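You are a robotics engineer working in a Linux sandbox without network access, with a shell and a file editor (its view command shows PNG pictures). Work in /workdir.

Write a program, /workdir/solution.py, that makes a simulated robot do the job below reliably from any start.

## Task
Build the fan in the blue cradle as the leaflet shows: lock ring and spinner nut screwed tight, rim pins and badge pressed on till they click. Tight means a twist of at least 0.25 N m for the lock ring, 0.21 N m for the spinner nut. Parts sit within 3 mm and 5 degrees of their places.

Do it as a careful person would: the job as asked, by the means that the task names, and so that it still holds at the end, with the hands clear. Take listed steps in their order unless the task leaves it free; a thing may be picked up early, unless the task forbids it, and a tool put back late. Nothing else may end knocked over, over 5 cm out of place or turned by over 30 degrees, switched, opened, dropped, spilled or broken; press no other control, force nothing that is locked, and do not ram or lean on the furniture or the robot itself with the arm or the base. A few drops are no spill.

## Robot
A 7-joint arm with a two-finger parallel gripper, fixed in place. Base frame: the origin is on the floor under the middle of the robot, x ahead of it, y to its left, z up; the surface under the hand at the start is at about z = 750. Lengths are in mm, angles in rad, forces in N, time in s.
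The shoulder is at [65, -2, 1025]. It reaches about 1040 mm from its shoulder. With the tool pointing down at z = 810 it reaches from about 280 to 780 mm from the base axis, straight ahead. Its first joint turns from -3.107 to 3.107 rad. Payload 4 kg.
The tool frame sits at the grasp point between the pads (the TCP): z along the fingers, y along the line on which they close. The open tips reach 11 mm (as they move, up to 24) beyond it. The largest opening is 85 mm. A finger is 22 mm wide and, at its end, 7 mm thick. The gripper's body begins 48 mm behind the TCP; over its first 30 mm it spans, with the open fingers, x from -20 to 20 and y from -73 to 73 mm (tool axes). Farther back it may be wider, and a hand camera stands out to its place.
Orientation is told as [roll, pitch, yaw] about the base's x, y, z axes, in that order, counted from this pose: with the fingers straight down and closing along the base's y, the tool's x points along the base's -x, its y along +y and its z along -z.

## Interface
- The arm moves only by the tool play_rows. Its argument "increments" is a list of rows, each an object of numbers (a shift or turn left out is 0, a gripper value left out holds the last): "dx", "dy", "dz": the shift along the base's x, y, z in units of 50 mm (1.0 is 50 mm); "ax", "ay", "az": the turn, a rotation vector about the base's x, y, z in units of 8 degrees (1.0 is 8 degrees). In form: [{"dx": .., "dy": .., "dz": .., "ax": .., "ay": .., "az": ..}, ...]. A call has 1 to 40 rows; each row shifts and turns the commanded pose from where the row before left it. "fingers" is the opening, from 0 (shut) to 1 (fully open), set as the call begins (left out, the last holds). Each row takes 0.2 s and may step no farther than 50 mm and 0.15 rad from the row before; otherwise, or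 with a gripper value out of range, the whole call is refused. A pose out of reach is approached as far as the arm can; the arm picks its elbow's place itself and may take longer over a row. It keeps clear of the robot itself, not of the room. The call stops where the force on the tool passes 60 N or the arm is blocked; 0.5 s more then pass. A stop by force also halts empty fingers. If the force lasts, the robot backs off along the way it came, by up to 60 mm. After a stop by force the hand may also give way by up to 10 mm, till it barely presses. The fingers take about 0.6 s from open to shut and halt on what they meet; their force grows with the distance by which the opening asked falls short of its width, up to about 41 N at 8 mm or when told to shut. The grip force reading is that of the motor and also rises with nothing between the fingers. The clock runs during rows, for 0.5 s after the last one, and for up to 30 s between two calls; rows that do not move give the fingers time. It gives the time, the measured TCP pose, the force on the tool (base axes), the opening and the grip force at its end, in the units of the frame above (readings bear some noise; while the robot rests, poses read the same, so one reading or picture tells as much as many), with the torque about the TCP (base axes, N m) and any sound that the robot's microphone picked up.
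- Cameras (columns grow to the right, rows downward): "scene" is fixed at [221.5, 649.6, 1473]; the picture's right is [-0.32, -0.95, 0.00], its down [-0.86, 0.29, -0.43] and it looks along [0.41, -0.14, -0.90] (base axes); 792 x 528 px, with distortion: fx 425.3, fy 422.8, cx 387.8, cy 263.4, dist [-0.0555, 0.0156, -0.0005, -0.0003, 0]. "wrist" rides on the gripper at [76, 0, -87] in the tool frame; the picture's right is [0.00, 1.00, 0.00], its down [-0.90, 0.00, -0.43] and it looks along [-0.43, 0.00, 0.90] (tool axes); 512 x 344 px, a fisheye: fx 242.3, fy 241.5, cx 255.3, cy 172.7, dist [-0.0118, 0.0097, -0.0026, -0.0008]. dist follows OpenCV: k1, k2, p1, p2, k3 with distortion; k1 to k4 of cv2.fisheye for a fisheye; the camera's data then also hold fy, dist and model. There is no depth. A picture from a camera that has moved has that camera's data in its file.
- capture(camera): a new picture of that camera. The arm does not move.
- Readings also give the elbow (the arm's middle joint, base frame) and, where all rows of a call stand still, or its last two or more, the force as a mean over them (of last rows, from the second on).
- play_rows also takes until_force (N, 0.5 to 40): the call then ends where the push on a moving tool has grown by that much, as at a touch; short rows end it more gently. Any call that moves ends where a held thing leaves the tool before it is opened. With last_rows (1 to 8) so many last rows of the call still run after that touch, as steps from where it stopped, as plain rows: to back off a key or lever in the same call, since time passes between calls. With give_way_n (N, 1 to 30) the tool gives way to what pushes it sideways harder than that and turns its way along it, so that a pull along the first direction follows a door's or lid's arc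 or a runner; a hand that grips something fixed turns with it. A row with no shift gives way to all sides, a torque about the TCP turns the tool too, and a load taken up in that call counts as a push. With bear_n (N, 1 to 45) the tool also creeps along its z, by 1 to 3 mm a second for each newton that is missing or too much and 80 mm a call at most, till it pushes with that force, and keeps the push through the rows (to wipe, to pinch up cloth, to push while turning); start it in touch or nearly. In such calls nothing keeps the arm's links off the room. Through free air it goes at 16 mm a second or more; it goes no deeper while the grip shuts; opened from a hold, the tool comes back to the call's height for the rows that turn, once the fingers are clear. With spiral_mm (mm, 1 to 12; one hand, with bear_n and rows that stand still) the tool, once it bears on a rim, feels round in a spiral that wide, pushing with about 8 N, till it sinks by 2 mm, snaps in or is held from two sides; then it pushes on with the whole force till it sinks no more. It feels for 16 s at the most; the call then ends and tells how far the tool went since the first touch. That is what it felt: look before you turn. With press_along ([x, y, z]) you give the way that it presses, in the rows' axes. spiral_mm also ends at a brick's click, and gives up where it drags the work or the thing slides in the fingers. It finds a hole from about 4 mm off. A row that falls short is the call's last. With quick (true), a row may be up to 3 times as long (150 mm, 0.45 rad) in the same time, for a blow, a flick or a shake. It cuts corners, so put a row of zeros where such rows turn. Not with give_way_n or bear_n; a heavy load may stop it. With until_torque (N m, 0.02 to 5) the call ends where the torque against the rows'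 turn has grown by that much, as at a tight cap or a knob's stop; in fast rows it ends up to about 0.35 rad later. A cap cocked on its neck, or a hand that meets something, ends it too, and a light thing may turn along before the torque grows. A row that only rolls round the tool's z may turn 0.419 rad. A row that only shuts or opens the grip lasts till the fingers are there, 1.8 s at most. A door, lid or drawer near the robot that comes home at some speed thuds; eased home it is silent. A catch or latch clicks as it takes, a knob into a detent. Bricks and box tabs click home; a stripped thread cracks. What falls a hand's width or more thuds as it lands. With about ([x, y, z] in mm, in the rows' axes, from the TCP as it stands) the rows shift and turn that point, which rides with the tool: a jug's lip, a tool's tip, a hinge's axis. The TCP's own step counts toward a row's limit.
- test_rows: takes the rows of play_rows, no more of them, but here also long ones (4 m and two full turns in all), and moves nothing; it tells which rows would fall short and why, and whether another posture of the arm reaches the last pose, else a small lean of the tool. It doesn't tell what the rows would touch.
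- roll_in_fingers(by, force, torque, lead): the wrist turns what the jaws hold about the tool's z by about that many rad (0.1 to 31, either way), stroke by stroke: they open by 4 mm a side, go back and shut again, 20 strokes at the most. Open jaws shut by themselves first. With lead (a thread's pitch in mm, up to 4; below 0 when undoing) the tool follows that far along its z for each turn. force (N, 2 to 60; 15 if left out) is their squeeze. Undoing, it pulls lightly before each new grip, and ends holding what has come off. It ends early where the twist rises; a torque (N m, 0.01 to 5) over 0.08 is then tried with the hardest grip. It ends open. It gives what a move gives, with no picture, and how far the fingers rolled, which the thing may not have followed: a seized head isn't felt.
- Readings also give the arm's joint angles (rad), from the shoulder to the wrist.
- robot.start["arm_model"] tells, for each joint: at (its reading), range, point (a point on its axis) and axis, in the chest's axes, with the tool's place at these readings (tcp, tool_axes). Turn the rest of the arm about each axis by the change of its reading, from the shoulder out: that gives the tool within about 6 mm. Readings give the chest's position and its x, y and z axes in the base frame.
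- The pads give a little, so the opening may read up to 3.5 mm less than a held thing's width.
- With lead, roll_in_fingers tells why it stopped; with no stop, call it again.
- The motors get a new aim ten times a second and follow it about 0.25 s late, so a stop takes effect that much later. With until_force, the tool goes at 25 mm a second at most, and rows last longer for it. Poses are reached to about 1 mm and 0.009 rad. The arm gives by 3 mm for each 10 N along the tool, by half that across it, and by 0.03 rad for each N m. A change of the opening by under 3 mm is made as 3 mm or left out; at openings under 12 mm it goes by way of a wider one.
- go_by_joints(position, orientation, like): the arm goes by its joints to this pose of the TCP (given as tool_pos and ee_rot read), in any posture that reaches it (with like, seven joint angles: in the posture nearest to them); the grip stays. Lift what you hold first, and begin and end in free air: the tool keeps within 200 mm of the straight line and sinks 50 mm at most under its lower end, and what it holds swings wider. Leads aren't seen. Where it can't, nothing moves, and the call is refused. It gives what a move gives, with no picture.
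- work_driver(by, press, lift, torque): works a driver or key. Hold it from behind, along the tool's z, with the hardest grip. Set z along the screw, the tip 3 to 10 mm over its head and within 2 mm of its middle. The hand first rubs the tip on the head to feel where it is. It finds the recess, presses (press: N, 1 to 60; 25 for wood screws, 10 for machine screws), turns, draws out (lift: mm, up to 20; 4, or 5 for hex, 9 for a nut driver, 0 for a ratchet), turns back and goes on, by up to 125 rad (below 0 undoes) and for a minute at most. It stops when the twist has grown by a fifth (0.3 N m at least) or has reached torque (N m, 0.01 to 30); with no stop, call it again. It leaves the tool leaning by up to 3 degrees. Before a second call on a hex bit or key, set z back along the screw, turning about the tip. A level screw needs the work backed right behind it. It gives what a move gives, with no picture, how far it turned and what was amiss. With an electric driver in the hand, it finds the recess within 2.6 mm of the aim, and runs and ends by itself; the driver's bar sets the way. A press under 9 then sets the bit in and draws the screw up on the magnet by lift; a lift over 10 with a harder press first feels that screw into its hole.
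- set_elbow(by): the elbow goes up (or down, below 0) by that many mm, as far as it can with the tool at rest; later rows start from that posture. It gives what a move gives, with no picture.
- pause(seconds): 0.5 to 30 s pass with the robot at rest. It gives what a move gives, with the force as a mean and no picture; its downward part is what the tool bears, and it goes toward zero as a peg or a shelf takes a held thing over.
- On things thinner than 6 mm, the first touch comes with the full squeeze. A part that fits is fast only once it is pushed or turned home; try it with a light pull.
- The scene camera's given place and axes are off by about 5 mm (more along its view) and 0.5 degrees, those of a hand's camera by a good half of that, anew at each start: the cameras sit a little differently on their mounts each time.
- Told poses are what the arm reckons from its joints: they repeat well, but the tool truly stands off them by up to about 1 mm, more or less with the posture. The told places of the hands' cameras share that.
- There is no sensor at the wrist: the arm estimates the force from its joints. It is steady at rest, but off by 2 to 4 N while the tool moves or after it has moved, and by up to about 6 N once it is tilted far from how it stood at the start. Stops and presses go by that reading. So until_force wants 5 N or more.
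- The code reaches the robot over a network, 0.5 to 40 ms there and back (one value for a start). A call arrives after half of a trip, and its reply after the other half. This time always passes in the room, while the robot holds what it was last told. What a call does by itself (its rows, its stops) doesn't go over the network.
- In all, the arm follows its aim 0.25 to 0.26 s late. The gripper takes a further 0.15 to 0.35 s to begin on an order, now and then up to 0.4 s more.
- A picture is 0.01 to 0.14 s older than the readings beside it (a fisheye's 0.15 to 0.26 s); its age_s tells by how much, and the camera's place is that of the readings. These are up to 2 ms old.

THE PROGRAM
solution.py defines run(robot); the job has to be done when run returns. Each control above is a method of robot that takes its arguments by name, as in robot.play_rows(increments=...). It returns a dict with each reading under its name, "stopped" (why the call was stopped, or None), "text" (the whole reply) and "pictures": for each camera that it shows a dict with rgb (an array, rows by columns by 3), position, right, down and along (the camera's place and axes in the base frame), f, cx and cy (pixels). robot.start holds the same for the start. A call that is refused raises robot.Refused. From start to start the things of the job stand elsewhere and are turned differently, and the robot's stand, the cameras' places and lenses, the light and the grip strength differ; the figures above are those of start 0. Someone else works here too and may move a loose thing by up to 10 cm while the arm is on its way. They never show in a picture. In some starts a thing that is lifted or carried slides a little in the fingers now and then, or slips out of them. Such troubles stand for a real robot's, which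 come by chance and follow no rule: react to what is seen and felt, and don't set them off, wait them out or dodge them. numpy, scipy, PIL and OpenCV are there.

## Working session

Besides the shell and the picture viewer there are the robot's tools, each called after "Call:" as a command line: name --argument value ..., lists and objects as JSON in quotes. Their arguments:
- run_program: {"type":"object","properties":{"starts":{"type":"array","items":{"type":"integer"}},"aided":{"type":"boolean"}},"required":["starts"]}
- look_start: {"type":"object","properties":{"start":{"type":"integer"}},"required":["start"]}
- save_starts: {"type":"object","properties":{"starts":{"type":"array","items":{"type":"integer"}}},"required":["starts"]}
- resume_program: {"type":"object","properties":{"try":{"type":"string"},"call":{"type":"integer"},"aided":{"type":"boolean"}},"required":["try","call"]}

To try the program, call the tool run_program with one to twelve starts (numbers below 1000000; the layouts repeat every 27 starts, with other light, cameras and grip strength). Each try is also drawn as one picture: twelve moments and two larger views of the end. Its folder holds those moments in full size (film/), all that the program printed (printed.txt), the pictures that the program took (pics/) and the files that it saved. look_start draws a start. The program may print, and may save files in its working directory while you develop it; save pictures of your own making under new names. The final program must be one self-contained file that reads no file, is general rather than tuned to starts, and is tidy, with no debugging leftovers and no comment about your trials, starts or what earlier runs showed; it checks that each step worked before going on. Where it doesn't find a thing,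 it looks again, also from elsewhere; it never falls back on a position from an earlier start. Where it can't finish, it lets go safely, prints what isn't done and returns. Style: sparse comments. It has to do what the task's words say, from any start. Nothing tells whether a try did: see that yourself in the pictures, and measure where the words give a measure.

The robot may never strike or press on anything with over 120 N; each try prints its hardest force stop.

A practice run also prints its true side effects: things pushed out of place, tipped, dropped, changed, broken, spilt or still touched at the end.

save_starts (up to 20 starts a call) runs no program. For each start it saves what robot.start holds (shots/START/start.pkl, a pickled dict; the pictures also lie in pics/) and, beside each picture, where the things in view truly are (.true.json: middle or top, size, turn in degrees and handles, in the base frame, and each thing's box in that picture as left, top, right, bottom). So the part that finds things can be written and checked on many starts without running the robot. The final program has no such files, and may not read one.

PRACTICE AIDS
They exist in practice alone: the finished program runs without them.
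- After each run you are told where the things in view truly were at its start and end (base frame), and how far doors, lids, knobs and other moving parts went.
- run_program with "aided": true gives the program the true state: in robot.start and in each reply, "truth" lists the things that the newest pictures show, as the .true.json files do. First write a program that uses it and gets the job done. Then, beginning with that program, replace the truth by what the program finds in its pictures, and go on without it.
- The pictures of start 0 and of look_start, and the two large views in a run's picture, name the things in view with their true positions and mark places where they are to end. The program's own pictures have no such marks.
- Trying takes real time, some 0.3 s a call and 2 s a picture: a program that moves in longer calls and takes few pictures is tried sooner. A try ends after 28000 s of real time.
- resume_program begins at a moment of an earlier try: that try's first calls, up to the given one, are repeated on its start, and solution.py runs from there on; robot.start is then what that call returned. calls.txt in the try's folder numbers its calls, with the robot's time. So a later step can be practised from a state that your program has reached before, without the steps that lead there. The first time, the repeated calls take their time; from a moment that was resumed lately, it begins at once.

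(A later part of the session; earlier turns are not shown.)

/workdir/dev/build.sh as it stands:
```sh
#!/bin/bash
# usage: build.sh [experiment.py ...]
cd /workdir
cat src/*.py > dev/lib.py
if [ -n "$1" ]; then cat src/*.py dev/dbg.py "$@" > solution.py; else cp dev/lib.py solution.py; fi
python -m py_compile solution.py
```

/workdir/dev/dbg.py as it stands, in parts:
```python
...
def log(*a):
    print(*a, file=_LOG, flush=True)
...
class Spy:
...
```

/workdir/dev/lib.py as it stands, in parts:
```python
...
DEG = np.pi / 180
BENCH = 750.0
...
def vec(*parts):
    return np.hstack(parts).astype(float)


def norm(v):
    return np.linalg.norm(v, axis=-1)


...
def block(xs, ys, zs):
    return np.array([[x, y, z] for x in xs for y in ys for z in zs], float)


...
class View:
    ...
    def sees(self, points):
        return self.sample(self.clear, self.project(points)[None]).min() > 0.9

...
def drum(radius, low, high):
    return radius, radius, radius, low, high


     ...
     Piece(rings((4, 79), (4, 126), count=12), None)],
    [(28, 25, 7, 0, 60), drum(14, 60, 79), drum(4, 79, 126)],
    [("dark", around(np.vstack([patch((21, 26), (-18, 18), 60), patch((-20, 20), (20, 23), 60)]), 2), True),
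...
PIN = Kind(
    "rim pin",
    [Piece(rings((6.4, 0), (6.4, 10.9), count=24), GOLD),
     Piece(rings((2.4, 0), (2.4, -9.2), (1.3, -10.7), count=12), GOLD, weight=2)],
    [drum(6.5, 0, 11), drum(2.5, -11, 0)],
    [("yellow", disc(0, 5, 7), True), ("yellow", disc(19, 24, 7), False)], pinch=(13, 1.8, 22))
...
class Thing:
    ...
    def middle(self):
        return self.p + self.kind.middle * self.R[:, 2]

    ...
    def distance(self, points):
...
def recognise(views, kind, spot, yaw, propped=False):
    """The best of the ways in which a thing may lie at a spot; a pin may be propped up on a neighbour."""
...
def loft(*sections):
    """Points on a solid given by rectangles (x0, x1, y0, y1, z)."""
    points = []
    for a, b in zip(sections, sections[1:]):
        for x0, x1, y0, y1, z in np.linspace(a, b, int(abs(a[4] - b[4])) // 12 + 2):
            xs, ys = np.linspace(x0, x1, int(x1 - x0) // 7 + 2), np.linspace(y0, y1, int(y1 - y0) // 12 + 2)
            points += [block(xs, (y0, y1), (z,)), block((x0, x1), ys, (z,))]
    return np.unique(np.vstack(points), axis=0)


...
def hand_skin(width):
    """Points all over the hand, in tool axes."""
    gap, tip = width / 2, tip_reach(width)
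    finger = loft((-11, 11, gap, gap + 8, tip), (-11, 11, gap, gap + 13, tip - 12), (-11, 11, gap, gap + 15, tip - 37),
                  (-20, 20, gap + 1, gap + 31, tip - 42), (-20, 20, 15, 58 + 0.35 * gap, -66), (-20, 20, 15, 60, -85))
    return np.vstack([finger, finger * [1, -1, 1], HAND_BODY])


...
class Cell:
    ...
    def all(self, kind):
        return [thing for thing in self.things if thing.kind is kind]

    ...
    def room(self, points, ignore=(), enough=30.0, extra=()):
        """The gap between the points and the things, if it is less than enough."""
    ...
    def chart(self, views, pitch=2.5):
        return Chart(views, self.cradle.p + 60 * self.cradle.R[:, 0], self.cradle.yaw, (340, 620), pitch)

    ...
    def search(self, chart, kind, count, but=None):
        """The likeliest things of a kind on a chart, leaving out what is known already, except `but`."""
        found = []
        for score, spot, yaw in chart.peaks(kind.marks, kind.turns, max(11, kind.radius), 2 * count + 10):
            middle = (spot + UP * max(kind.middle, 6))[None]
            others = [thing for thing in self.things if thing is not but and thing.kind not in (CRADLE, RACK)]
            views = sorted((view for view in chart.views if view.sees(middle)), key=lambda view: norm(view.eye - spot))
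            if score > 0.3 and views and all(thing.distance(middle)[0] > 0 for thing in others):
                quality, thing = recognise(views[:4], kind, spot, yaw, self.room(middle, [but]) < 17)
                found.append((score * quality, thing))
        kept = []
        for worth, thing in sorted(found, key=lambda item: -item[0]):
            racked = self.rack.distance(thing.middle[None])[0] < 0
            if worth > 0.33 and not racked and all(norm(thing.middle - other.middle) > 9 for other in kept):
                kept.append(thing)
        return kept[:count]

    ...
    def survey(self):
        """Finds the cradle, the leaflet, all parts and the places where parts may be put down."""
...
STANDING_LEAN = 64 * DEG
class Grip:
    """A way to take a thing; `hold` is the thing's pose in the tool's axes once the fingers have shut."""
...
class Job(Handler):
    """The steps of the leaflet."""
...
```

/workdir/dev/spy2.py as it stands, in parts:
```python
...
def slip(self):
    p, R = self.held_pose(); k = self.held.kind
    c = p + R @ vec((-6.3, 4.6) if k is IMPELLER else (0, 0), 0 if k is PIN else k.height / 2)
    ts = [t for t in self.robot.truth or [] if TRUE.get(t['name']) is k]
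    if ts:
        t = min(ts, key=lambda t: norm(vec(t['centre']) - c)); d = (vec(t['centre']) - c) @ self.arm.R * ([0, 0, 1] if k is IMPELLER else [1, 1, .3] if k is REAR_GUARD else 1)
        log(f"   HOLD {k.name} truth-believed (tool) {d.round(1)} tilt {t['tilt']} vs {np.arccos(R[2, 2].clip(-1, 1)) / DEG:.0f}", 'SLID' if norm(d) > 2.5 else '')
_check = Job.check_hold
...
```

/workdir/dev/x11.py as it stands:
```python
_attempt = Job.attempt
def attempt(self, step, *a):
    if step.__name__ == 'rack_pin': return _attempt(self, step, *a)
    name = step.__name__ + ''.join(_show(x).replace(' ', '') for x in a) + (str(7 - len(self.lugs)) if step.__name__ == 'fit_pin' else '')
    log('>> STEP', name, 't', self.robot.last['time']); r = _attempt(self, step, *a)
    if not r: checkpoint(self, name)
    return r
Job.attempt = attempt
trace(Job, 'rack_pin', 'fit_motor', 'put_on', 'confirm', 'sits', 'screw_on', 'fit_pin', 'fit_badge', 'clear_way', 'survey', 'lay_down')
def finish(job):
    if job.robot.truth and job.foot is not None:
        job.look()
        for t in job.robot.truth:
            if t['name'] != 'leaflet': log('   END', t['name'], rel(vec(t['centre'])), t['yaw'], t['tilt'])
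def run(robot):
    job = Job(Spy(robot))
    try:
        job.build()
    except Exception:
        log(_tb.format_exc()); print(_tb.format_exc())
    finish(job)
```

```bash
cd /workdir && c() { sed -E 's/ m\[[^]]*\]//; s/ q\[[^]]*\]//' | cut -c1-230; }; n=$(grep -n "was not gripped" runs/052_start41/log.txt | head -1| cut -d: -f1); sed -n "$((n-9)),$((n))p" runs/052_start41/log.txt | c; grep -n "^seek\|^search(rim pin 1" runs/052_start41/log.txt | c; echo; n=$(grep -n "in the way" runs/052_start47/log.txt | head -1| cut -d: -f1); sed -n "$((n-8)),$((n+1))p" runs/052_start47/log.txt | c; grep -n "^search.* [16])" runs/052_start47/log.txt | cut -c1-330; grep -n "rack_pin(" runs/052_start47/log.txt | c
```

```text
plan(rim pin@[  21.5 -144.2    6.5]y-258t90 (grip(side 102 lean 64 cost 0.0))) -> (grip(side 102 lean 64 cost 0.0) ([-170.  -51.   16.])) [0.2s]
  #36 play1 {'fingers': 0.26} t72.6 p[399.7, -105.8, 915.4] f[-1.07, 0.32, -1.26] w22.0 g0.1 
  #37 play37  t80.5 p[497.0, -179.4, 811.5] f[0.6, 1.1, 1.2] w22.0 g0.0 
  #38 set_ {'by': 200} t82.2 p[496.8, -179.4, 812.0] f[0.6, 2.2, 1.5] w22.0 g0.1 out of reach, approached as far as the arm can: row 1
  seen rim pin@[  22.  -144.3    6.5]y-259t90 q0.97 moved [ 0.42 -0.11]
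plan(rim pin@[  22.  -144.3    6.5]y-259t90 (grip(side 101 lean 64 cost 0.0))) -> (grip(side 101 lean 64 cost 0.0) ([-170.  -51.   16.])) [0.1s]
  #41 play1  t84.2 p[497.1, -180.0, 794.4] f[1.4, 2.0, 1.0] w22.0 g0.1 
  #42 play8 {'until_force': 7} t86.3 p[496.7, -180.2, 771.9] f[1.9, 1.4, 1.4] w22.0 g0.0 
  #43 play1 {'fingers': 0.0} t87.6 p[496.5, -180.3, 771.9] f[1.58, 1.58, 1.58] w0.0 g31.1 
rack_pin(rim pin@[  21.5 -144.2    6.5]y-258t90) TROUBLE the rim pin was not gripped
48:search(rim pin 1 rim pin@[  21.7 -144.3    6.6]y-259t90) -> (rim pin@[ -32.5 -125.1    6.5]y-106t90) [0.4s]
49:seek(rim pin@[  21.7 -144.3    6.6]y-259t90) -> None [0.5s]
427:seek(shaft collar@[-129.9 -144.6    0. ]y0t0) -> None [0.4s]

plan(rim pin@[  11.7 -120.1    6.5]y24t90 (grip(side 24 lean 64 cost 0.0))) -> None [0.0s]
plan_move(rim pin@[  11.7 -120.1    6.5]y24t90 ()) -> (grip(side 39 lean 0 cost 0.3) ([-175.7 -441.5    6.5])) [0.5s]
  #105 play9  t180.0 p[498.5, 387.2, 815.8] f[1.7, -0.7, 1.6] w22.4 g0.1 
  #106 set_ {'by': 200} t181.3 p[498.3, 387.7, 815.1] f[1.8, 0.2, 1.2] w22.4 g0.0 out of reach, approached as far as the arm can: row 1
  seen rim pin@[  11.  -120.     6.5]y24t90 q0.88 moved [-0.58 -0.42]
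plan_move(rim pin@[  11.  -120.     6.5]y24t90 ()) -> (grip(side 39 lean 0 cost 0.3) ([-175.7 -441.5    6.5])) [0.6s]
  #109 play1  t183.7 p[498.1, 387.2, 797.6] f[0.8, 0.8, 1.7] w22.4 g0.0 
  #110 play8 {'until_force': 7} t185.7 p[499.1, 388.3, 789.5] f[2.8, 0.6, 2.5] w22.4 g0.2 stopped in row 7: the force on the tool changed by as much as was asked; the commanded pose now lies on the row's line, as far along as the 
rack_pin(rim pin@[  11.7 -120.1    6.5]y24t90) TROUBLE something is in the way at the rim pin
  #112 play5 {'until_force': 12} t188.2 p[497.8, 387.4, 808.8] f[2.4, 0.5, 0.6] w22.4 g0.0 
17:search(impeller 1) -> (impeller@[186.3 209.6   0. ]y-256t0) [0.9s]
18:search(rear guard 1) -> (rear guard@[-98.5 238.8   0. ]y18t0) [0.8s]
19:search(front guard 1) -> (front guard@[ -90.1 -309.3    0. ]y18t0) [0.7s]
20:search(motor 1) -> (motor@[  84.1 -132.7    0. ]y6t0) [2.4s]
21:search(badge 1) -> (badge@[ 18.  415.4   0. ]y0t0) [0.6s]
22:search(lock ring 1) -> (lock ring@[ 135.7 -444.8    0. ]y0t0) [0.5s]
23:search(spinner nut 1) -> (spinner nut@[  91.1 -269.7    0. ]y0t0) [0.4s]
24:search(shaft collar 1) -> (shaft collar@[ -29.5 -135.5    0. ]y0t0) [0.5s]
25:search(rim pin 6) -> (rim pin@[  11.7 -120.1    6.5]y24t90 rim pin@[ 49.6 140.8   6.5]y-222t90 rim pin@[-88.9  19.2   6.5]y53t90 rim pin@[-91.  -87.9   6.5]y-67t90 rim pin@[-88.2 -16.8   6.5]y-38t90 rim pin@[-178.3 -158.4    6.5]y-138t90) [4.1s]
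70:rack_pin(rim pin@[-91.  -87.9   6.5]y-67t90) -> None [2.1s]
110:rack_pin(rim pin@[-88.2 -16.8   6.5]y-38t90) -> None [1.7s]
119:rack_pin(rim pin@[  11.7 -120.1    6.5]y24t90) TROUBLE something is in the way at the rim pin
160:rack_pin(rim pin@[-88.9  19.2   6.5]y53t90) -> None [1.7s]
199:rack_pin(rim pin@[-178.3 -158.4    6.5]y-138t90) -> None [1.5s]
239:rack_pin(rim pin@[ 49.6 140.8   6.5]y-222t90) -> None [1.3s]
248:rack_pin(rim pin@[  11.  -120.     6.5]y24t90) TROUBLE something is in the way at the rim pin
258:rack_pin(rim pin@[  11.1 -120.2    6.5]y24t90) TROUBLE something is in the way at the rim pin
332:rack_pin(rim pin@[  11.  -119.9    6.5]y24t90) -> None [1.6s]
```

```bash
cd /workdir && grep -h "GAP" runs/052*/log.txt | awk '{printf "%s/%s ", $2, $3}'; echo; cat > dev/x16.py <<'E'
_C = [8.3]
def standing_grip(pin):
    if abs(pin.tilt - np.pi / 2) > 8 * DEG:
        return []
    return [Grip(pin, vec((pin.p + _C[0] * pin.R[:, 2])[:2], BENCH + 1.5), pin.yaw, STANDING_LEAN)]
def run(robot):
    job = Job(Spy(robot)); job.survey()
    for c, pin in zip((6.5, 7.0, 7.5, 6.5, 7.0, 7.5), sorted(job.all(PIN), key=lambda pin: norm(pin.p - job.arm.p))):
        _C[0] = c; log('CORNER', c); job.attempt(job.rack_pin, pin)
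E
dev/build.sh dev/spy2.py dev/x11.py dev/x16.py
```

```text
1.0/0.8 2.0/1.3 0.0/0.6 0.0/1.0 1.0/1.2 1.0/0.9 0.0/0.5 0.0/0.8 0.0/0.6 0.0/0.7 0.0/1.1 1.0/1.1 1.0/1.3 1.0/0.7 0.0/0.2 1.0/1.1 1.0/0.3 1.0/1.2 1.0/1.5 1.0/1.0 1.0/0.8 1.0/0.0 1.0/0.3 1.0/1.1 1.0/-0.0 0.0/0.7 1.0/0.8 0.0/0.3 1.0/1.0 0.0/-0.1 0.0/0.2 0.0/0.4 1.0/0.4 0.0/0.2 1.0/0.8 1.0/0.6 0.0/0.5 1.0/0.7 0.0/1.1 1.0/2.0 1.0/1.2 0.0/1.2 1.0/0.4 1.0/1.0 1.0/0.4 1.0/0.7 1.0/1.2 0.0/0.1 0.0/0.3 
```

Call:
run_program --starts '[41,44]' --aided true

```text
start 41: the program ran to its end; ended at 355 s after 213 calls; force stops 0; side effects: none; picture: runs/055_start41/film.png
truly, at the start (base frame, mm): fan motor middle [618.0, -374.0, 813.0], turned -163.0 degrees; dished rear guard middle [363.0, 330.0, 772.0], turned -150.0 degrees; shaft collar middle [416.0, -146.0, 755.0], turned 25.0 degrees; small impeller middle [713.0, 229.0, 761.0], turned -70.0 degrees; small front guard middle [372.0, -339.0, 782.0], turned 164.0 degrees; lock ring middle [589.0, 14.0, 757.0], turned 85.0 degrees; spinner nut middle [688.0, -468.0, 761.0], turned 126.0 degrees; centre badge middle [577.0, 452.0, 755.0], turned -130.0 degrees; rim pin middle [559.0, 148.0, 756.0], turned 138.0 degrees; rim pin middle [420.0, 139.0, 756.0], turned -175.0 degrees; rim pin middle [492.0, -154.0, 756.0], turned 102.0 degrees; rim pin middle [408.0, 63.0, 756.0], turned -106.0 degrees; rim pin middle [656.0, 16.0, 756.0], turned 179.0 degrees; rim pin middle [593.0, 98.0, 756.0], turned 14.0 degrees; leaflet middle [790.0, -163.0, 883.0], turned -92.0 degrees
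truly, at the end (base frame, mm): fan motor middle [618.0, -374.0, 813.0], turned -163.0 degrees; dished rear guard middle [363.0, 330.0, 772.0], turned -150.0 degrees; shaft collar middle [416.0, -146.0, 755.0], turned 25.0 degrees; small impeller middle [713.0, 229.0, 761.0], turned -70.0 degrees; small front guard middle [372.0, -339.0, 782.0], turned 164.0 degrees; lock ring middle [589.0, 14.0, 757.0], turned 85.0 degrees; spinner nut middle [688.0, -468.0, 761.0], turned 126.0 degrees; rim pin middle [300.0, -26.0, 766.0], turned -105.0 degrees; rim pin middle [300.0, 75.0, 766.0], turned 1.0 degrees; rim pin middle [300.0, -61.0, 766.0], turned 48.0 degrees; rim pin middle [300.0, 7.0, 766.0], turned 1.0 degrees; rim pin middle [301.0, 40.0, 766.0], turned -46.0 degrees; rim pin middle [300.0, -95.0, 766.0], turned -62.0 degrees

start 44: the program ran to its end; ended at 444 s after 266 calls; force stops 0; side effects: none; picture: runs/055_start44/film.png
truly, at the start (base frame, mm): fan motor middle [668.0, 304.0, 813.0], turned -144.0 degrees; dished rear guard middle [32.0, 646.0, 772.0], turned -46.0 degrees; shaft collar middle [473.0, 472.0, 755.0], turned -97.0 degrees; small impeller middle [305.0, 708.0, 761.0], turned 152.0 degrees; small front guard middle [391.0, 234.0, 782.0], turned 147.0 degrees; lock ring middle [562.0, 65.0, 757.0], turned -8.0 degrees; spinner nut middle [435.0, 536.0, 761.0], turned 176.0 degrees; centre badge middle [126.0, 818.0, 755.0], turned -34.0 degrees; rim pin middle [350.0, 481.0, 756.0], turned 45.0 degrees; rim pin middle [237.0, 594.0, 756.0], turned -63.0 degrees; rim pin middle [236.0, 361.0, 756.0], turned 119.0 degrees; rim pin middle [106.0, 337.0, 756.0], turned 41.0 degrees; rim pin middle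 [211.0, 560.0, 756.0], turned -35.0 degrees; rim pin middle [177.0, 515.0, 756.0], turned -68.0 degrees; leaflet middle [622.0, 560.0, 883.0], turned -46.0 degrees
truly, at the end (base frame, mm): fan motor middle [668.0, 304.0, 813.0], turned -144.0 degrees; dished rear guard middle [32.0, 646.0, 772.0], turned -46.0 degrees; shaft collar middle [473.0, 472.0, 755.0], turned -97.0 degrees; small impeller middle [305.0, 708.0, 761.0], turned 152.0 degrees; small front guard middle [391.0, 234.0, 782.0], turned 147.0 degrees; lock ring middle [562.0, 65.0, 757.0], turned -8.0 degrees; spinner nut middle [435.0, 536.0, 761.0], turned 176.0 degrees; centre badge middle [126.0, 818.0, 755.0], turned -34.0 degrees; rim pin middle [477.0, 429.0, 761.0], turned -66.0 degrees; rim pin middle [113.0, 382.0, 766.0], turned 150.0 degrees; rim pin middle [161.0, 334.0, 766.0], turned 90.0 degrees; rim pin middle [209.0, 286.0, 766.0], turned 46.0 degrees; rim pin middle [136.0, 359.0, 766.0], turned -1.0 degrees; rim pin middle [88.0, 407.0, 766.0], turned 102.0 degrees
```

```bash
cd /workdir && grep -h "CORNER\|GAP\|HOLD\|TROUBLE" runs/055*/log.txt | cut -c1-100 | tr '\n' ' ' | sed 's/CORNER/\nC/g; s/truth-believed (tool)//g; s/  */ /g'
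```

```text
C 6.5 HOLD rim pin [ 0.4 -0.3 0.3] tilt 90 vs 90 GAP 2.0 2.5 2.0 
C 7.0 HOLD rim pin [ 0.5 -0.1 0.1] tilt 90 vs 90 GAP 3.0 2.8 1.4 
C 7.5 HOLD rim pin [ 0.4 -0. -0.9] tilt 90 vs 90 GAP 1.0 0.4 1.5 
C 6.5 HOLD rim pin [ 0.5 -0.4 -0.2] tilt 90 vs 90 GAP 2.0 1.8 1.0 
C 7.0 HOLD rim pin [ 0.6 0.2 -0.4] tilt 90 vs 90 GAP 2.0 2.2 1.4 
C 7.5 HOLD rim pin [-0.1 -0.6 0.4] tilt 90 vs 90 GAP 2.0 2.1 1.4 
C 6.5 HOLD rim pin [-0.5 -0.2 -0.6] tilt 90 vs 90 GAP 2.0 2.7 -1.5 
C 7.0 put_down([ 121.2 -189.6 6.5]) TROUBLE stopped on the way (stopped in row 9: the held thing left t rack_pin(rim pin@[ 68.1 -46.9 6.5]y-47t90) TROUBLE stopped on the way (stopped in row 9: the held 
C 7.5 HOLD rim pin [-0.6 0.3 -0.6] tilt 90 vs 89 GAP 2.0 1.7 -0.3 
C 6.5 HOLD rim pin [-0.6 -0. 0.1] tilt 90 vs 90 GAP 2.0 2.2 2.0 
C 7.0 HOLD rim pin [-0.5 -0.1 -0.5] tilt 90 vs 90 GAP 2.0 1.9 0.8 
C 7.5 HOLD rim pin [-0.5 -0.5 0.1] tilt 90 vs 90 GAP 2.0 2.2 1.0 
```

```bash
cd /workdir && c() { sed -E 's/ m\[[^]]*\]//; s/ q\[[^]]*\]//; s/stopped in row ([0-9]+).*/STOP \1/' | cut -c1-200; }; n=$(grep -n "STEP slide_onimpeller" runs/052_start42/log.txt | head -1| cut -d: -f1); sed -n "$((n-6)),$((n+40))p" runs/052_start42/log.txt | c; n=$(grep -n "STEP slide_onimpeller" runs/052_start42/log.txt | tail -1| cut -d: -f1); echo ...; sed -n "$((n+1)),$((n+36))p" runs/052_start42/log.txt | grep -v "^plan" | c | tail -18
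```

```text
  #412 set_ {'by': 200} t820.8 p[481.4, 254.6, 920.2] f[-2.0, 1.3, 2.7] w84.8 g0.1 out of reach, approached as far as the arm can: row 1
  fit shaft collar at [ 1.  -0.8 90.6] d[ 0.6  -0.83  0.67] r[0.32 0.26 0.  ] q0.53 -> s49
inspect(shaft collar@[ 0.4  0.  89.9]y0t0) -> 0.53 [0.1s]
sits(shaft collar@[ 0.4  0.  89.9]y0t0) -> True [0.1s]
confirm(shaft collar@[ 0.4  0.  89.9]y0t0) -> None [0.1s]
== checkpoint slide_onshaftcollar call 414 t=821.9
>> STEP slide_onimpeller t 821.9
plan(impeller@[176.  388.8   0. ]y58t0 (grip(side -166 lean 0 cost 0.0) grip(side -46 lean 0 cost 0.0) grip(side 74 lean 0 cost 0.0) grip(side 14 lean 0 cost 0.0) grip(side 134 lean 0 cost 0.0) grip(s
  #415 play1 {'fingers': 0.59} t823.0 p[481.4, 254.6, 920.1] f[-2.07, 1.4, 2.77] w50.0 g0.0 
  #416 play15  t826.8 p[324.0, 651.9, 823.4] f[-2.2, 1.2, 1.8] w50.0 g0.0 
  seen impeller@[175.9 388.8   0. ]y58t0 q0.83 moved [-0.02 -0.1 ]
plan(impeller@[175.9 388.8   0. ]y58t0 (grip(side -166 lean 0 cost 0.0) grip(side -46 lean 0 cost 0.0) grip(side 74 lean 0 cost 0.0) grip(side 14 lean 0 cost 0.0) grip(side 134 lean 0 cost 0.0) grip(s
  #419 play1  t828.7 p[323.9, 652.0, 807.4] f[-2.2, 0.3, 0.8] w50.0 g0.1 
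  #420 play8 {'until_force': 7} t830.8 p[324.0, 652.1, 784.6] f[-0.7, 0.8, 2.3] w50.0 g0.0 
  #421 play1 {'fingers': 0.0} t832.5 p[324.1, 652.2, 785.7] f[-1.14, 1.08, 3.23] w40.3 g38.3 
  #422 play3  t833.6 p[323.8, 652.2, 825.0] f[-1.9, 0.7, 0.6] w40.3 g37.7 
  #423 play15  t837.4 p[477.2, 249.8, 937.3] f[-2.2, 0.1, 0.9] w40.3 g38.2 
  fit impeller at [  0.9  -1.  151.9] d[ 0.27 -0.59  0.27] r[0.08 0.2  0.16] q0.77 -> s51
   check_hold impeller -> True changed 0.3 
   HOLD impeller truth-believed (tool) [ 0.  -0.  -0.1] tilt 0 vs 0 
  #426 play1  t839.2 p[477.3, 249.8, 937.5] f[-2.4, 0.3, 0.9] w40.3 g37.7 
  #427 play2 {'until_force': 8} t840.2 p[477.9, 249.6, 925.3] f[-2.0, 1.0, 2.5] w40.3 g38.2 
  #428 play1  t840.9 p[477.5, 249.5, 924.4] f[-1.2, 1.1, 2.0] w40.3 g37.7 
  #429 play35 {'until_force': 6.0} t844.6 p[476.7, 249.4, 908.0] f[-2.0, 0.3, 1.3] w40.3 g37.8 STOP 16
  #430 play3  t845.7 p[477.5, 249.5, 925.2] f[-1.4, 2.0, 1.0] w40.3 g37.9 
  #431 play1  t846.5 p[478.8, 249.7, 924.9] f[-2.7, 1.2, 0.7] w40.3 g37.5 
  #432 play35 {'until_force': 6.0} t848.2 p[479.0, 249.6, 921.5] f[-2.1, 1.1, 2.4] w40.3 g37.3 STOP 6
  #433 play1  t848.9 p[479.0, 249.6, 924.5] f[-2.0, -0.1, 0.7] w40.3 g37.7 
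  #434 play1  t849.7 p[477.2, 251.3, 924.5] f[-0.5, 0.3, 1.0] w40.3 g37.6 
  #435 play35 {'until_force': 6.0} t851.4 p[477.2, 250.7, 922.5] f[-2.7, -0.2, 0.7] w40.3 g37.8 STOP 6
  #436 play1  t852.2 p[477.5, 251.2, 923.8] f[-1.4, 1.1, 1.1] w40.3 g38.0 
  #437 play1  t852.9 p[476.0, 250.9, 924.3] f[-1.1, 0.9, 1.5] w40.3 g37.5 
  #438 play35 {'until_force': 6.0} t860.0 p[476.1, 249.9, 888.6] f[-2.9, 0.6, 3.5] w40.3 g37.4 STOP 32
  #439 play5  t861.5 p[475.5, 250.1, 924.6] f[-0.8, 0.1, -0.1] w40.3 g38.1 
  #440 play1  t862.2 p[477.7, 249.0, 923.5] f[-1.7, 0.8, 1.7] w40.3 g37.5 
  #441 play35 {'until_force': 6.0} t869.1 p[476.9, 249.2, 888.3] f[-1.7, 0.8, 3.6] w40.3 g37.7 STOP 32
  #442 play5  t870.6 p[476.9, 249.0, 924.7] f[-1.5, 0.4, 0.1] w40.3 g37.5 
  #443 play1  t871.3 p[480.1, 249.3, 924.4] f[-1.8, 0.8, 2.5] w40.3 g38.0 
  #444 play35 {'until_force': 6.0} t872.8 p[480.3, 249.6, 924.1] f[-2.4, -0.1, 3.6] w40.3 g38.2 STOP 5
  #445 play1  t873.5 p[479.9, 249.3, 925.3] f[-1.9, 0.5, 1.1] w40.3 g37.8 
  #446 play1  t874.2 p[478.2, 251.1, 924.0] f[-1.5, -1.0, 1.0] w40.3 g37.9 
  #447 play35 {'until_force': 6.0} t881.4 p[477.9, 250.7, 888.7] f[-2.7, 0.3, 3.8] w40.3 g37.7 STOP 33
  #448 play5  t883.0 p[478.7, 251.8, 924.6] f[-2.8, -0.5, 0.2] w40.3 g37.5 
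  #449 play1  t883.8 p[477.1, 252.2, 924.5] f[-2.0, 0.1, 0.0] w40.3 g37.6 
  #450 play35 {'until_force': 6.0} t885.1 p[477.5, 252.4, 924.0] f[-1.7, 0.1, 1.4] w40.3 g37.8 STOP 4
  #451 play1  t885.8 p[477.5, 252.4, 924.8] f[-1.1, 0.1, 1.3] w40.3 g37.4 
  #452 play1  t886.5 p[475.3, 251.1, 923.6] f[-0.3, 1.1, 2.9] w40.3 g37.8 
...
lower([  0.7  -0.6 100. ] 36.00) -> True [0.0s]
put_on(impeller [0.   0.52 1.05 1.57 2.09 2.62 3.14 3.67 4.19 4.71 5.24 5.76] 0.00) -> impeller@[175.4 388.5   0. ]y59t0 [0.2s]
  #496 play1 {'fingers': 0.5} t962.9 p[476.9, 249.8, 885.3] f[-1.57, 1.09, 3.28] w42.8 g0.0 
  #497 play1 {'fingers': 0.59} t964.0 p[476.9, 249.8, 885.3] f[-1.43, 1.11, 3.22] w50.8 g0.1 
  #498 play5  t965.5 p[477.0, 249.8, 955.5] f[-1.4, 1.2, 2.1] w50.8 g0.1 
  #499 play1 {'fingers': 1.0} t966.8 p[477.0, 249.9, 955.4] f[-1.09, 0.42, 2.0] w85.1 g0.1 
  #500 play6  t968.5 p[482.4, 254.6, 919.8] f[-2.0, 0.9, 2.1] w85.1 g0.1 
  #503 play13  t972.7 p[482.2, 255.6, 919.5] f[-1.3, 0.7, 2.1] w85.1 g0.1 
  #504 set_ {'by': 200} t973.6 p[482.2, 255.4, 919.4] f[-1.4, 0.6, 2.1] w85.1 g0.0 out of reach, approached as far as the arm can: row 1
  fit impeller at [  0.5  -0.2 100.5] d[ 0.05 -0.07  0.85] r[0.01 0.45 0.95] q0.56 -> s54
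inspect(impeller@[ 0.5 -0.1 99.6]y-270t0) -> 0.56 [0.1s]
sits(impeller@[ 0.5 -0.1 99.6]y-270t0) -> True [0.1s]
confirm(impeller@[ 0.5 -0.1 99.6]y-270t0) -> None [0.1s]
== checkpoint slide_onimpeller call 506 t=974.6
>> STEP screw_onspinnernut t 974.6
  #507 play1 {'fingers': 0.52} t975.9 p[482.2, 255.4, 919.5] f[-1.31, 0.58, 2.02] w43.9 g0.0 
  #508 play10  t978.4 p[456.7, 23.3, 818.6] f[-1.3, 1.5, 2.9] w43.9 g0.1 
  #509 set_ {'by': 200} t979.2 p[456.7, 24.7, 818.8] f[-0.8, 0.7, 2.2] w43.9 g0.0 out of reach, approached as far as the arm can: row 1
```

```bash
cd /workdir && c() { sed -E 's/ m\[[^]]*\]//; s/ q\[[^]]*\]//; s/stopped in row ([0-9]+).*/STOP \1/' | cut -c1-150; }; awk '/STEP slide_onimpeller/{f=1} /STEP screw_onspinner/{f=0} f' runs/052_start42/log.txt | grep "play35\|lower\|fit impeller\|HOLD\|fingers': 0.0\|put_down" | c; grep -h "fit shaft collar" runs/052*/log.txt | cut -c1-120; for d in runs/052*; do awk '/STEP slide_onimpeller/{f=1} /STEP screw_onspinner/{f=0} f' $d/log.txt | grep "play3[0-9] {'until" | tail -2 | c; done
```

```text
  #421 play1 {'fingers': 0.0} t832.5 p[324.1, 652.2, 785.7] f[-1.14, 1.08, 3.23] w40.3 g38.3 
  fit impeller at [  0.9  -1.  151.9] d[ 0.27 -0.59  0.27] r[0.08 0.2  0.16] q0.77 -> s51
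   HOLD impeller truth-believed (tool) [ 0.  -0.  -0.1] tilt 0 vs 0 
  #429 play35 {'until_force': 6.0} t844.6 p[476.7, 249.4, 908.0] f[-2.0, 0.3, 1.3] w40.3 g37.8 STOP 16
  #432 play35 {'until_force': 6.0} t848.2 p[479.0, 249.6, 921.5] f[-2.1, 1.1, 2.4] w40.3 g37.3 STOP 6
  #435 play35 {'until_force': 6.0} t851.4 p[477.2, 250.7, 922.5] f[-2.7, -0.2, 0.7] w40.3 g37.8 STOP 6
  #438 play35 {'until_force': 6.0} t860.0 p[476.1, 249.9, 888.6] f[-2.9, 0.6, 3.5] w40.3 g37.4 STOP 32
  #441 play35 {'until_force': 6.0} t869.1 p[476.9, 249.2, 888.3] f[-1.7, 0.8, 3.6] w40.3 g37.7 STOP 32
  #444 play35 {'until_force': 6.0} t872.8 p[480.3, 249.6, 924.1] f[-2.4, -0.1, 3.6] w40.3 g38.2 STOP 5
  #447 play35 {'until_force': 6.0} t881.4 p[477.9, 250.7, 888.7] f[-2.7, 0.3, 3.8] w40.3 g37.7 STOP 33
  #450 play35 {'until_force': 6.0} t885.1 p[477.5, 252.4, 924.0] f[-1.7, 0.1, 1.4] w40.3 g37.8 STOP 4
  #453 play35 {'until_force': 6.0} t893.8 p[475.9, 250.4, 888.3] f[-0.8, -0.5, 3.9] w40.3 g38.2 STOP 34
  #456 play35 {'until_force': 6.0} t899.4 p[475.6, 250.6, 910.8] f[-0.9, -0.1, 3.8] w40.3 g37.1 STOP 14
  #459 play35 {'until_force': 6.0} t904.6 p[474.9, 248.7, 911.3] f[-1.1, 1.7, 1.3] w40.3 g38.1 STOP 15
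  #462 play35 {'until_force': 6.0} t907.6 p[477.5, 247.2, 924.3] f[-2.0, 0.3, 3.6] w40.3 g38.0 STOP 4
  #465 play35 {'until_force': 6.0} t910.4 p[478.2, 248.4, 924.1] f[-1.6, -0.6, 3.5] w40.3 g38.0 STOP 4
lower([  0.7  -0.6 100. ] 36.00) -> False [0.2s]
put_down([175.9 388.8   0. ]) -> None [0.0s]
  #487 play1 {'fingers': 0.0} t945.5 p[324.1, 651.7, 785.7] f[-2.69, 0.92, 3.6] w40.3 g38.0 
  fit impeller at [ -0.1  -1.3 151.8] d[0.22 0.29 0.26] r[0.57 0.5  0.44] q0.72 -> s53
   HOLD impeller truth-believed (tool) [ 0.  -0.  -0.3] tilt 1 vs 0 
  #495 play35 {'until_force': 6.0} t961.6 p[476.9, 249.8, 885.3] f[-1.9, 1.0, 3.5] w40.3 g37.8 STOP 35
lower([  0.7  -0.6 100. ] 36.00) -> True [0.0s]
  fit impeller at [  0.5  -0.2 100.5] d[ 0.05 -0.07  0.85] r[0.01 0.45 0.95] q0.56 -> s54
  fit shaft collar at [  0.1   0.3 152.3] d[-0.01 -0.16 -0.01] r[-0.    0.01 -0.  ] q0.55 -> s44
  fit shaft collar at [ 0.4  0.2 87.6] d[-0.27 -0.29 -2.03] r[-0.06  0.25  0.  ] q0.49 -> s45
  fit shaft collar at [  0.7  -1.2 152.2] d[ 0.02 -0.22  0.52] r[-0.    0.02 -0.  ] q0.48 -> s47
  fit shaft collar at [ 0.6 -0.9 91.3] d[ 0.44 -0.32  1.39] r[ 0.11  0.55 -0.  ] q0.57 -> s48
  fit shaft collar at [  0.8  -0.8 151.7] d[ 0.   -0.07  0.04] r[-0.01  0.02 -0.  ] q0.57 -> s48
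  fit shaft collar at [ 1.  -0.8 90.6] d[ 0.6  -0.83  0.67] r[0.32 0.26 0.  ] q0.53 -> s49
  fit shaft collar at [ -0.7  -0.  153.1] d[-0.05  0.08  0.44] r[-0.  0. -0.] q0.51 -> s44
  fit shaft collar at [-0.3  0.3 87.9] d[-0.88  0.19 -1.79] r[-0.22  0.27  0.  ] q0.51 -> s45
  fit shaft collar at [ -1.3   0.1 151.2] d[-0.01 -0.13 -0.85] r[-0.01  0.01 -0.  ] q0.49 -> s46
  fit shaft collar at [ 0.3  0.6 88.6] d[ 0.33  0.28 -1.27] r[-0.32  0.19 -0.  ] q0.43 -> s47
  fit shaft collar at [  0.5  -0.5 151.5] d[ 0.01 -0.29 -0.2 ] r[ 0.    0.02 -0.  ] q0.39 -> s47
  fit shaft collar at [-0.  -0.9 88.3] d[ 0.38 -0.43 -1.73] r[0.02 0.2  0.  ] q0.40 -> s48
  fit shaft collar at [  0.2   0.2 151.3] d[ 0.01 -0.21 -0.42] r[ 0.01  0.04 -0.  ] q0.66 -> s45
  fit shaft collar at [ 1.4  0.1 89.6] d[ 1.28  0.33 -0.19] r[ 0.06  0.21 -0.  ] q0.49 -> s46
  fit shaft collar at [  0.5   0.3 152.4] d[-0.   -0.    0.29] r[0.   0.03 0.  ] q0.58 -> s49
  fit shaft collar at [ 0.5  0.4 88.5] d[-0.   -0.09 -1.61] r[-0.2   0.34  0.  ] q0.53 -> s50
  #369 play35 {'until_force': 6.0} t760.4 p[344.4, 400.7, 885.6] f[-1.8, 3.0, 1.2] w40.3 g48.6 STOP 35
  #414 play35 {'until_force': 6.0} t858.2 p[463.9, -9.2, 884.6] f[-1.0, -0.3, 0.9] w40.2 g38.8 STOP 34
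  #465 play35 {'until_force': 6.0} t910.4 p[478.2, 248.4, 924.1] f[-1.6, -0.6, 3.5] w40.3 g38.0 STOP 4
  #495 play35 {'until_force': 6.0} t961.6 p[476.9, 249.8, 885.3] f[-1.9, 1.0, 3.5] w40.3 g37.8 STOP 35
  #355 play35 {'until_force': 6.0} t732.4 p[335.0, 391.8, 885.1] f[0.5, 0.3, 1.6] w40.6 g45.1 STOP 35
  #386 play35 {'until_force': 6.0} t804.2 p[270.5, 473.8, 885.1] f[-1.1, -1.5, 1.3] w40.3 g44.4 STOP 35
  #407 play35 {'until_force': 6.0} t825.7 p[485.6, 260.3, 885.0] f[-0.5, 0.1, 2.4] w40.7 g49.2 STOP 35
  #383 play35 {'until_force': 6.0} t784.7 p[270.6, 474.3, 885.0] f[0.1, -0.5, 0.8] w41.0 g42.5 STOP 35
  #425 play35 {'until_force': 6.0} t858.3 p[405.7, 461.3, 884.9] f[0.5, -0.7, 2.5] w40.3 g38.6 STOP 35
```

```bash
cd /workdir && for f in runs/*/log.txt; do n=$(grep -c "^  #.*left the tool" $f); s=$(grep -c "SLID" $f); t=$(grep -c "STEP" $f); if [ $t -gt 8 -o $n -gt 0 ]; then echo "$(dirname $f | cut -c6-) steps $t left $n slid $s $(grep -m1 '^  #.*left the tool' $f | grep -o ' t[0-9.]* p\[[^]]*\]') $(grep -m1 -A12 '^  #.*left the tool' $f | grep -m1 -o 'TROUBLE\|^put_on([a-z ]*\|^fit_[a-z]*\|^rack_pin\|^put_down' | head -1) | $(tail -1 $(dirname $f)/printed.txt | cut -c1-50)"; fi; done | head -60
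```

```text
033_start14 steps 12 left 0 slid 8   | Stopped: a pin did not click. Not done: rim pin 1,
033_start26 steps 18 left 0 slid 1   | The fan is built.
033_start4 steps 18 left 0 slid 1   | The fan is built.
033_start6 steps 9 left 0 slid 1   | Stopped: the impeller cannot be reached. Not done:
036_start14 steps 10 left 0 slid 0   | 
038_start27 steps 22 left 0 slid 6   | The fan is built.
038_start28 steps 23 left 0 slid 1   | Stopped: no pin is at hand. Not done: rim pin 6, b
038_start29 steps 20 left 0 slid 1   | The fan is built.
038_start30 steps 18 left 0 slid 0   | The fan is built.
038_start32 steps 7 left 1 slid 0  t223.7 p[352.3, 267.4, 840.7] rack_pin | Stopped: a pose was not reached. Not done: motor, 
038_start33 steps 18 left 0 slid 0   | The fan is built.
038_start34 steps 19 left 0 slid 2   | The fan is built.
038_start36 steps 19 left 0 slid 1   | The fan is built.
043_start30 steps 0 left 1 slid 0  t479.7 p[301.1, 189.5, 798.1]  | 
047_start30 steps 0 left 1 slid 0  t677.6 p[301.3, 217.1, 795.9]  | 
052_start40 steps 18 left 0 slid 0   | The fan is built.
052_start41 steps 18 left 0 slid 0   | The fan is built.
052_start42 steps 20 left 1 slid 0  t1273.7 p[494.2, 269.1, 984.1] fit_pin | The fan is built.
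052_start43 steps 18 left 0 slid 0   | The fan is built.
052_start44 steps 18 left 0 slid 0   | The fan is built.
052_start45 steps 18 left 0 slid 0   | The fan is built.
052_start46 steps 22 left 0 slid 0   | Stopped: no pin is at hand. Not done: rim pin 6, b
052_start47 steps 18 left 0 slid 0   | The fan is built.
055_start44 steps 0 left 1 slid 0  t205.6 p[474.6, 418.7, 815.5] put_down | 
```

```bash
cd /workdir && sed -n 48,275p src/c_view.py
```

```text
class View:
    """A picture of the hand camera; `mount` corrects the camera's told place and axes."""

    def __init__(self, picture, mount, p, R, width):
        self.rgb = self.balanced(picture["rgb"].astype(np.float32))
        u, _, v = np.linalg.svd(np.array([picture[k] for k in ("right", "down", "along")], float))
        self.told = vec(picture["position"]), u @ v
        self.focal = vec(picture["f"], picture["fy"])
        self.centre = vec(picture["cx"], picture["cy"])
        self.dist = vec(picture["dist"])
        self.p, self.R, self.width = p, R, width
        self.remount(mount)
        self.clear = self.unhidden()
        self.colours = None

    @staticmethod
    def balanced(rgb):
        """Scales the channels so that the green bench always looks the same."""
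        r, g, b = np.moveaxis(cv2.blur(rgb, (5, 5)), -1, 0)
        bench = (g > 1.6 * r) & (g > 40) & (b > 0.65 * g) & (b < 1.17 * g)
        if bench.sum() < 2000:
            return rgb
        bench &= g >= np.percentile(g[bench], 30)
        return rgb * np.float32([57, 135, 125] / np.median(rgb[bench], axis=0))

    def remount(self, mount):
        eye, axes = self.told
        self.eye, self.axes = eye + mount[:3] @ axes, turn(mount[3:]) @ axes

    def unhidden(self):
        rows, columns = self.rgb.shape[:2]
        mask = np.zeros((rows, columns), np.uint8)
        cv2.circle(mask, tuple(int(c) for c in self.centre), int(self.focal[0] * 1.03), 1, -1)
        for piece in hand_pieces(self.width):
            outline = self.outline(piece @ self.R.T + self.p, 3.0)[0]
            cv2.fillPoly(mask, [np.round(self.project(outline) * 8).astype(np.int32)], 0, shift=3)
        return cv2.erode(mask, np.ones((3, 3)), borderValue=0).astype(np.float32)

    def bend(self, theta):
        return np.polyval(vec(self.dist[::-1], 1), theta * theta)

    def project(self, points):
        q = (points - self.eye) @ self.axes.T
        r = np.hypot(q[..., 0], q[..., 1]) + 1e-9
        theta = np.minimum(np.arctan2(r, q[..., 2]), 1.45)
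        return q[..., :2] * (theta * self.bend(theta) / r)[..., None] * self.focal + self.centre

    @staticmethod
    def sample(image, pixels):
        flat = pixels.astype(np.float32).reshape(-1, pixels.shape[-2], 2)
        values = cv2.remap(image, flat[..., 0], flat[..., 1], cv2.INTER_LINEAR)
        return values.reshape(pixels.shape[:-1] + image.shape[2:])

    def sees(self, points):
        return self.sample(self.clear, self.project(points)[None]).min() > 0.9

    def outline(self, points, spacing):
        """The silhouette of a convex piece: points along it and the planes that touch it there."""
        rays = points - self.eye
        ahead = unit(rays.mean(0))
        side = unit(np.cross(ahead, self.axes[1] + 1e-3))
        flat = rays @ np.array([side, np.cross(ahead, side)]).T / np.maximum(rays @ ahead, 1)[:, None]
        corners = points[cv2.convexHull(np.float32(flat * 1000), returnPoints=False)[:, 0]]
        edges = np.roll(corners, -1, 0) - corners
        planes = unit(np.cross(edges, corners - self.eye))
        planes *= -np.sign((planes @ ahead).sum())
        seen = norm(np.cross(edges, unit(corners - self.eye)))
        ends = np.cumsum(seen)
        count = max(8, int(ends[-1] / spacing))
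        marks = (np.arange(count) + 0.5) * ends[-1] / count
        i = np.searchsorted(ends, marks)
        return corners[i] + edges[i] * (1 - (ends[i] - marks) / seen[i])[:, None], planes[i], planes

    def overlap(self, pieces, p, R, colour):
        """How well the pieces' silhouette covers the patch of that colour round p, from 0 to 1."""
        shape, near = np.zeros((2, *self.clear.shape), np.uint8)
        for piece in pieces:
            outline = self.project(self.outline(piece.points @ R.T + p, 0.5)[0])
            cv2.fillPoly(shape, [np.round(outline * 8).astype(np.int32)], 1, shift=3)
        radius = 17 * self.focal[0] / norm(p - self.eye)
        cv2.circle(near, tuple(int(c) for c in self.project(p)), int(radius), 1, -1)
        patch, shape = self.colour(colour) * near * self.clear, shape * self.clear
        return np.minimum(patch, shape).sum() / (np.maximum(patch, shape).sum() + 1e-6)

    def colour(self, name):
        """How much each pixel looks like the named colour, from 0 to 1."""
        if self.colours is None:
            r, g, b = np.moveaxis(cv2.GaussianBlur(self.rgb, (0, 0), 0.6), -1, 0)
            green, blue, warm = (g - r) / (g + r + 8), (b - g) / (b + g + 8), (r - b) / (r + b + 8)
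            plain = ramp(green, 0.26, 0.14) * ramp(warm, 0.3, 0.18) * ramp(blue, 0.14, 0.08)
            self.colours = dict(
                bench=ramp(green, 0.16, 0.3) * ramp(blue, 0.11, 0.05) * ramp(warm, 0, -0.15) * ramp(g, 25, 45),
                blue=ramp(blue, 0.07, 0.13) * ramp(b, 35, 55) * ramp(warm, -0.12, -0.22),
                yellow=ramp(warm, 0.12, 0.35) * ramp(green, -0.25, -0.2) * ramp(r, 35, 60),
                orange=ramp(warm, 0.15, 0.35) * ramp(green, -0.15, -0.2),
                white=plain * ramp(r, 105, 140),
                dark=np.maximum(plain * ramp(r, 140, 110), ramp(g, 55, 35) * ramp(blue, 0.3, 0.2)))
        return self.colours[name]


# ---------------------------------------------------------------- fitting shapes to pictures

class Piece:
    """A convex piece whose outline is brighter inside than outside in the colour mix `mix`."""

    def __init__(self, points, mix, solid=True, keep=None, weight=1.0):
        self.points, self.solid, self.keep, self.weight = points, solid, keep, weight
        self.mix = None if mix is None else np.float32(unit(vec(mix)))


def edge_matches(view, pieces, p, R, reach):
    """Looks for the picture's edges across the outlines of pieces placed at p, R."""
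    spacing = 1.5 * norm(p - view.eye) / view.focal[0]
    outlines = [view.outline(piece.points @ R.T + p, spacing) for piece in pieces]
    steps = np.arange(-reach - 1.5, reach + 1.51, 0.5)
    found = []
    for piece, (points, outward, _) in zip(pieces, outlines):
        if piece.mix is None:
            continue
        pixels = view.project(points)
        normal = unit(view.project(points + 0.1 * outward) - pixels)
        use = view.sample(view.clear, pixels[:, None] + normal[:, None] * np.array([[-1.5], [1.5]])).min(1) > 0.9
        for other, (_, _, planes) in zip(pieces, outlines):
            if piece.solid and other.solid and other is not piece:
                use &= ((points - view.eye) @ planes.T).max(1) > spacing
        local = (points - p) @ R
        if piece.keep:
            use &= piece.keep(local, outward @ R)
        if not use.any():
            continue
        local, pixels, normal = local[use], pixels[use], normal[use]
        probes = pixels[:, None] + normal[:, None] * steps[:, None]
        slope = -2 * ndimage.gaussian_filter1d(view.sample(view.rgb, probes) @ piece.mix, 1.2, order=1, mode="nearest")
        appeal = slope * view.sample(view.clear, probes) * np.exp(-0.5 * (steps / (reach + 1)) ** 2)
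        peak = (slope[:, 3:-3] >= slope[:, 2:-4]) & (slope[:, 3:-3] > slope[:, 4:-2])
        best = np.argmax(appeal[:, 3:-3] * peak, 1) + 3
        each = np.arange(len(best))
        left, top, right = (slope[each, best + k] for k in (-1, 0, 1))
        offset = steps[best] + 0.25 * (left - right) / np.minimum(left - 2 * top + right, -1e-6)
        sure = ramp(top, 3, 12) * peak[each, best - 3]
        found.append(np.column_stack([local, pixels + normal * np.clip(offset, -reach, reach)[:, None], normal,
                                      sure, np.full(len(best), piece.weight)]))
    return np.vstack(found) if found else np.zeros((0, 9))


def solve(scene, slack, reaches):
    """Finds the values x, each within about its slack, for which scene(x) fits the pictures.

    scene(x) lists (view, pieces, p, R). Also gives the share of the outlines that was found.
    """
    slack = vec(slack)
    x = np.zeros(len(slack))
    free = np.flatnonzero(slack)

    def misses(x):
        return np.concatenate([((view.project(m[:, :3] @ R.T + p) - m[:, 3:5]) * m[:, 5:7]).sum(1)
                               for (view, _, p, R), m in zip(scene(x), matches)])

    for reach in reaches:
        matches = [edge_matches(*item, reach) for item in scene(x)]
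        sure, weight = np.vstack(matches)[:, 7:].T
        if len(sure) < 8:
            return x, 0.0
        miss = misses(x)
        slopes = np.stack([(misses(x + 1e-3 * slack * (np.arange(len(x)) == i)) - miss) / 1e-3 for i in free], 1)
        step = np.zeros(len(free))
        for scale in (0.7 * reach, 0.35 * reach, 0.2 * reach):
            w = 2 * sure * weight / (1 + ((miss + slopes @ step) / max(scale, 0.4)) ** 2) ** 2
            step = -np.linalg.solve(slopes.T * w @ slopes + np.eye(len(free)), slopes.T * w @ miss + x[free] / slack[free])
        x[free] += step * slack[free]
    return x, float(np.average(sure * (np.abs(misses(x)) < 0.9), weights=weight))


def fit(views, pieces, p, R, slack, reaches=(6, 4, 3, 2, 2), axes=np.eye(3), pivot=None):
    """Fits a thing's pose; slack gives three shifts and three turns along `axes`."""
    pivot = p if pivot is None else pivot

    def pose(x):
        swing = turn(axes @ x[3:])
        return pivot + axes @ x[:3] + swing @ (p - pivot), swing @ R

    x, quality = solve(lambda x: [(view, pieces, *pose(x)) for view in views], slack, reaches)
    return (*pose(x), quality)


class Chart:
    """A patch of the bench as the pictures show it, to be searched for things."""

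    def __init__(self, views, centre, yaw, half, pitch=2.0):
        self.views, self.yaw, self.pitch = views, yaw, pitch
        xs, ys = (np.arange(-h, h + 1, pitch) for h in half)
        self.grid = vec(centre[:2], BENCH) + np.stack(np.meshgrid(xs, ys, [0], indexing="ij"), -1)[:, :, 0] @ spin(yaw).T
        self.layers = {}

    def layer(self, colour, z):
        if (colour, z) not in self.layers:
            total, seen = 0, 1e-3
            for view in self.views:
                pixels = view.project(self.grid + UP * z)
                weight = view.sample(view.clear, pixels) * (400 / norm(self.grid - view.eye)) ** 2
                total, seen = total + weight * view.sample(view.colour(colour), pixels), seen + weight
            self.layers[colour, z] = np.float32(total / seen)
        return self.layers[colour, z]

    def match(self, marks, yaw):
        """How well each place fits the marks: (colour, points, whether they have that colour)."""
        score = 1.0
        for colour, points, wanted in marks:
            cells = np.round((points @ spin(yaw - self.yaw).T)[:, :2] / self.pitch).astype(int)
            size = np.abs(cells).max()
            kernel = np.zeros((2 * size + 1,) * 2, np.float32)
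            np.add.at(kernel, tuple((cells + size).T), 1 / len(cells))
            share = cv2.filter2D(self.layer(colour, points[0, 2]), -1, kernel, borderType=cv2.BORDER_CONSTANT)
            score = score * (share if wanted else 1 - share)
        return score

    def peaks(self, marks, yaws, apart, count):
        """The best matches, as (score, place, yaw)."""
        best, which = 0, 0
        for yaw in yaws:
            score = self.match(marks, yaw)
            best, which = np.maximum(best, score), np.where(score > best, yaw, which)
        found = []
        while len(found) < count and best.max() > 0.04:
            cell = np.unravel_index(best.argmax(), best.shape)
            found.append((float(best[cell]), self.grid[cell], which[cell]))
            best[norm(self.grid - self.grid[cell]) < apart] = 0
        return found
```

```bash
cd /workdir && python - <<'E'
def sub(f, a, b):
    s = open(f).read(); assert s.count(a) == 1, (f, a, s.count(a)); open(f, 'w').write(s.replace(a, b))
sub('src/d_parts.py', '''            points += [block(xs, (y0, y1), (z,)), block((x0, x1), ys, (z,))]
''', '''            points += [block(xs, (y0, y1) if points else ys, (z,)), block((x0, x1), ys, (z,))]
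''')
sub('src/d_parts.py', 'drum(14, 60, 79), drum(4, 79, 126)]', 'drum(14, 60, 79), drum(8, 79, 126)]')
sub('src/e_cell.py', '''            views = sorted((view for view in chart.views if view.sees(middle)), key=lambda view: norm(view.eye - spot))
            if score > 0.3 and views and all(thing.distance(middle)[0] > 0 for thing in others):
                quality, thing = recognise(views[:4], kind, spot, yaw, self.room(middle, [but]) < 17)
                found.append((score * quality, thing))
''', '''            if score < 0.3 or any(thing.distance(middle)[0] < 0 for thing in others):
                continue
            views = [view for view in chart.views if view.sees(middle) and all(
                pin.distance(np.linspace(middle[0], view.eye, 100)).min() > 0 for pin in others if pin.kind is PIN)]
            if views:
                views.sort(key=lambda view: norm(view.eye - spot))
                quality, thing = recognise(views[:4], kind, spot, yaw, self.room(middle, [but]) < 17)
                found.append((score * quality, thing))
''')
E
dev/build.sh dev/spy2.py dev/x11.py; cd dev; python -c "
import lib; print(len(lib.HAND_BODY), len(lib.hand_skin(22)))"; cd ..; OMP_NUM_THREADS=1 timeout 550 python dev/mock.py 20 14 6 26 2>&1 | tail -8 | cut -c1-250
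```

```text
685 1093
20 The fan is built.
      m:pin*6 | m:collar | m:ring m:impeller | m:badge 20 s
14 Stopped: no pin is at hand. Not done: rim pin 6, badge.
      X:pin[187.  38.] m:pin*3 X:pin[187.  38.]*2 | X:pin[187.  38.]*3 m:collar m:ring X:pin[187.  38.] | m:nut | X:pin[187.  38.]*3 !fit_pin:no pin is at hand X:pin[187.  38.]*3 !fit_pin:no pin is at hand X:pin[187.  38.]*3 !fit_pin:no pin is at han
6 Stopped: no pin is at hand. Not done: rim pin 6, badge.
      m:pin X:pin[-40.  63.] m:pin*3 X:pin[-40.  63.]*2 | X:pin[-40.  63.]*3 m:collar X:pin[-40.  63.] | m:impeller | X:pin[-40.  63.]*3 !fit_pin:no pin is at hand X:pin[-40.  63.]*3 !fit_pin:no pin is at hand X:pin[-40.  63.]*3 !fit_pin:no pin is at
26 Stopped: no pin is at hand. Not done: rim pin 6, badge.
      m:pin X:pin[ -7. -59.] m:pin*4 X:pin[ -7. -59.]*2 | X:pin[ -7. -59.]*3 m:impeller m:ring X:pin[ -7. -59.] | m:collar | X:pin[ -7. -59.]*3 !fit_pin:no pin is at hand X:pin[ -7. -59.]*3 !fit_pin:no pin is at hand X:pin[ -7. -59.]*3 !fit_pin:no pi
```

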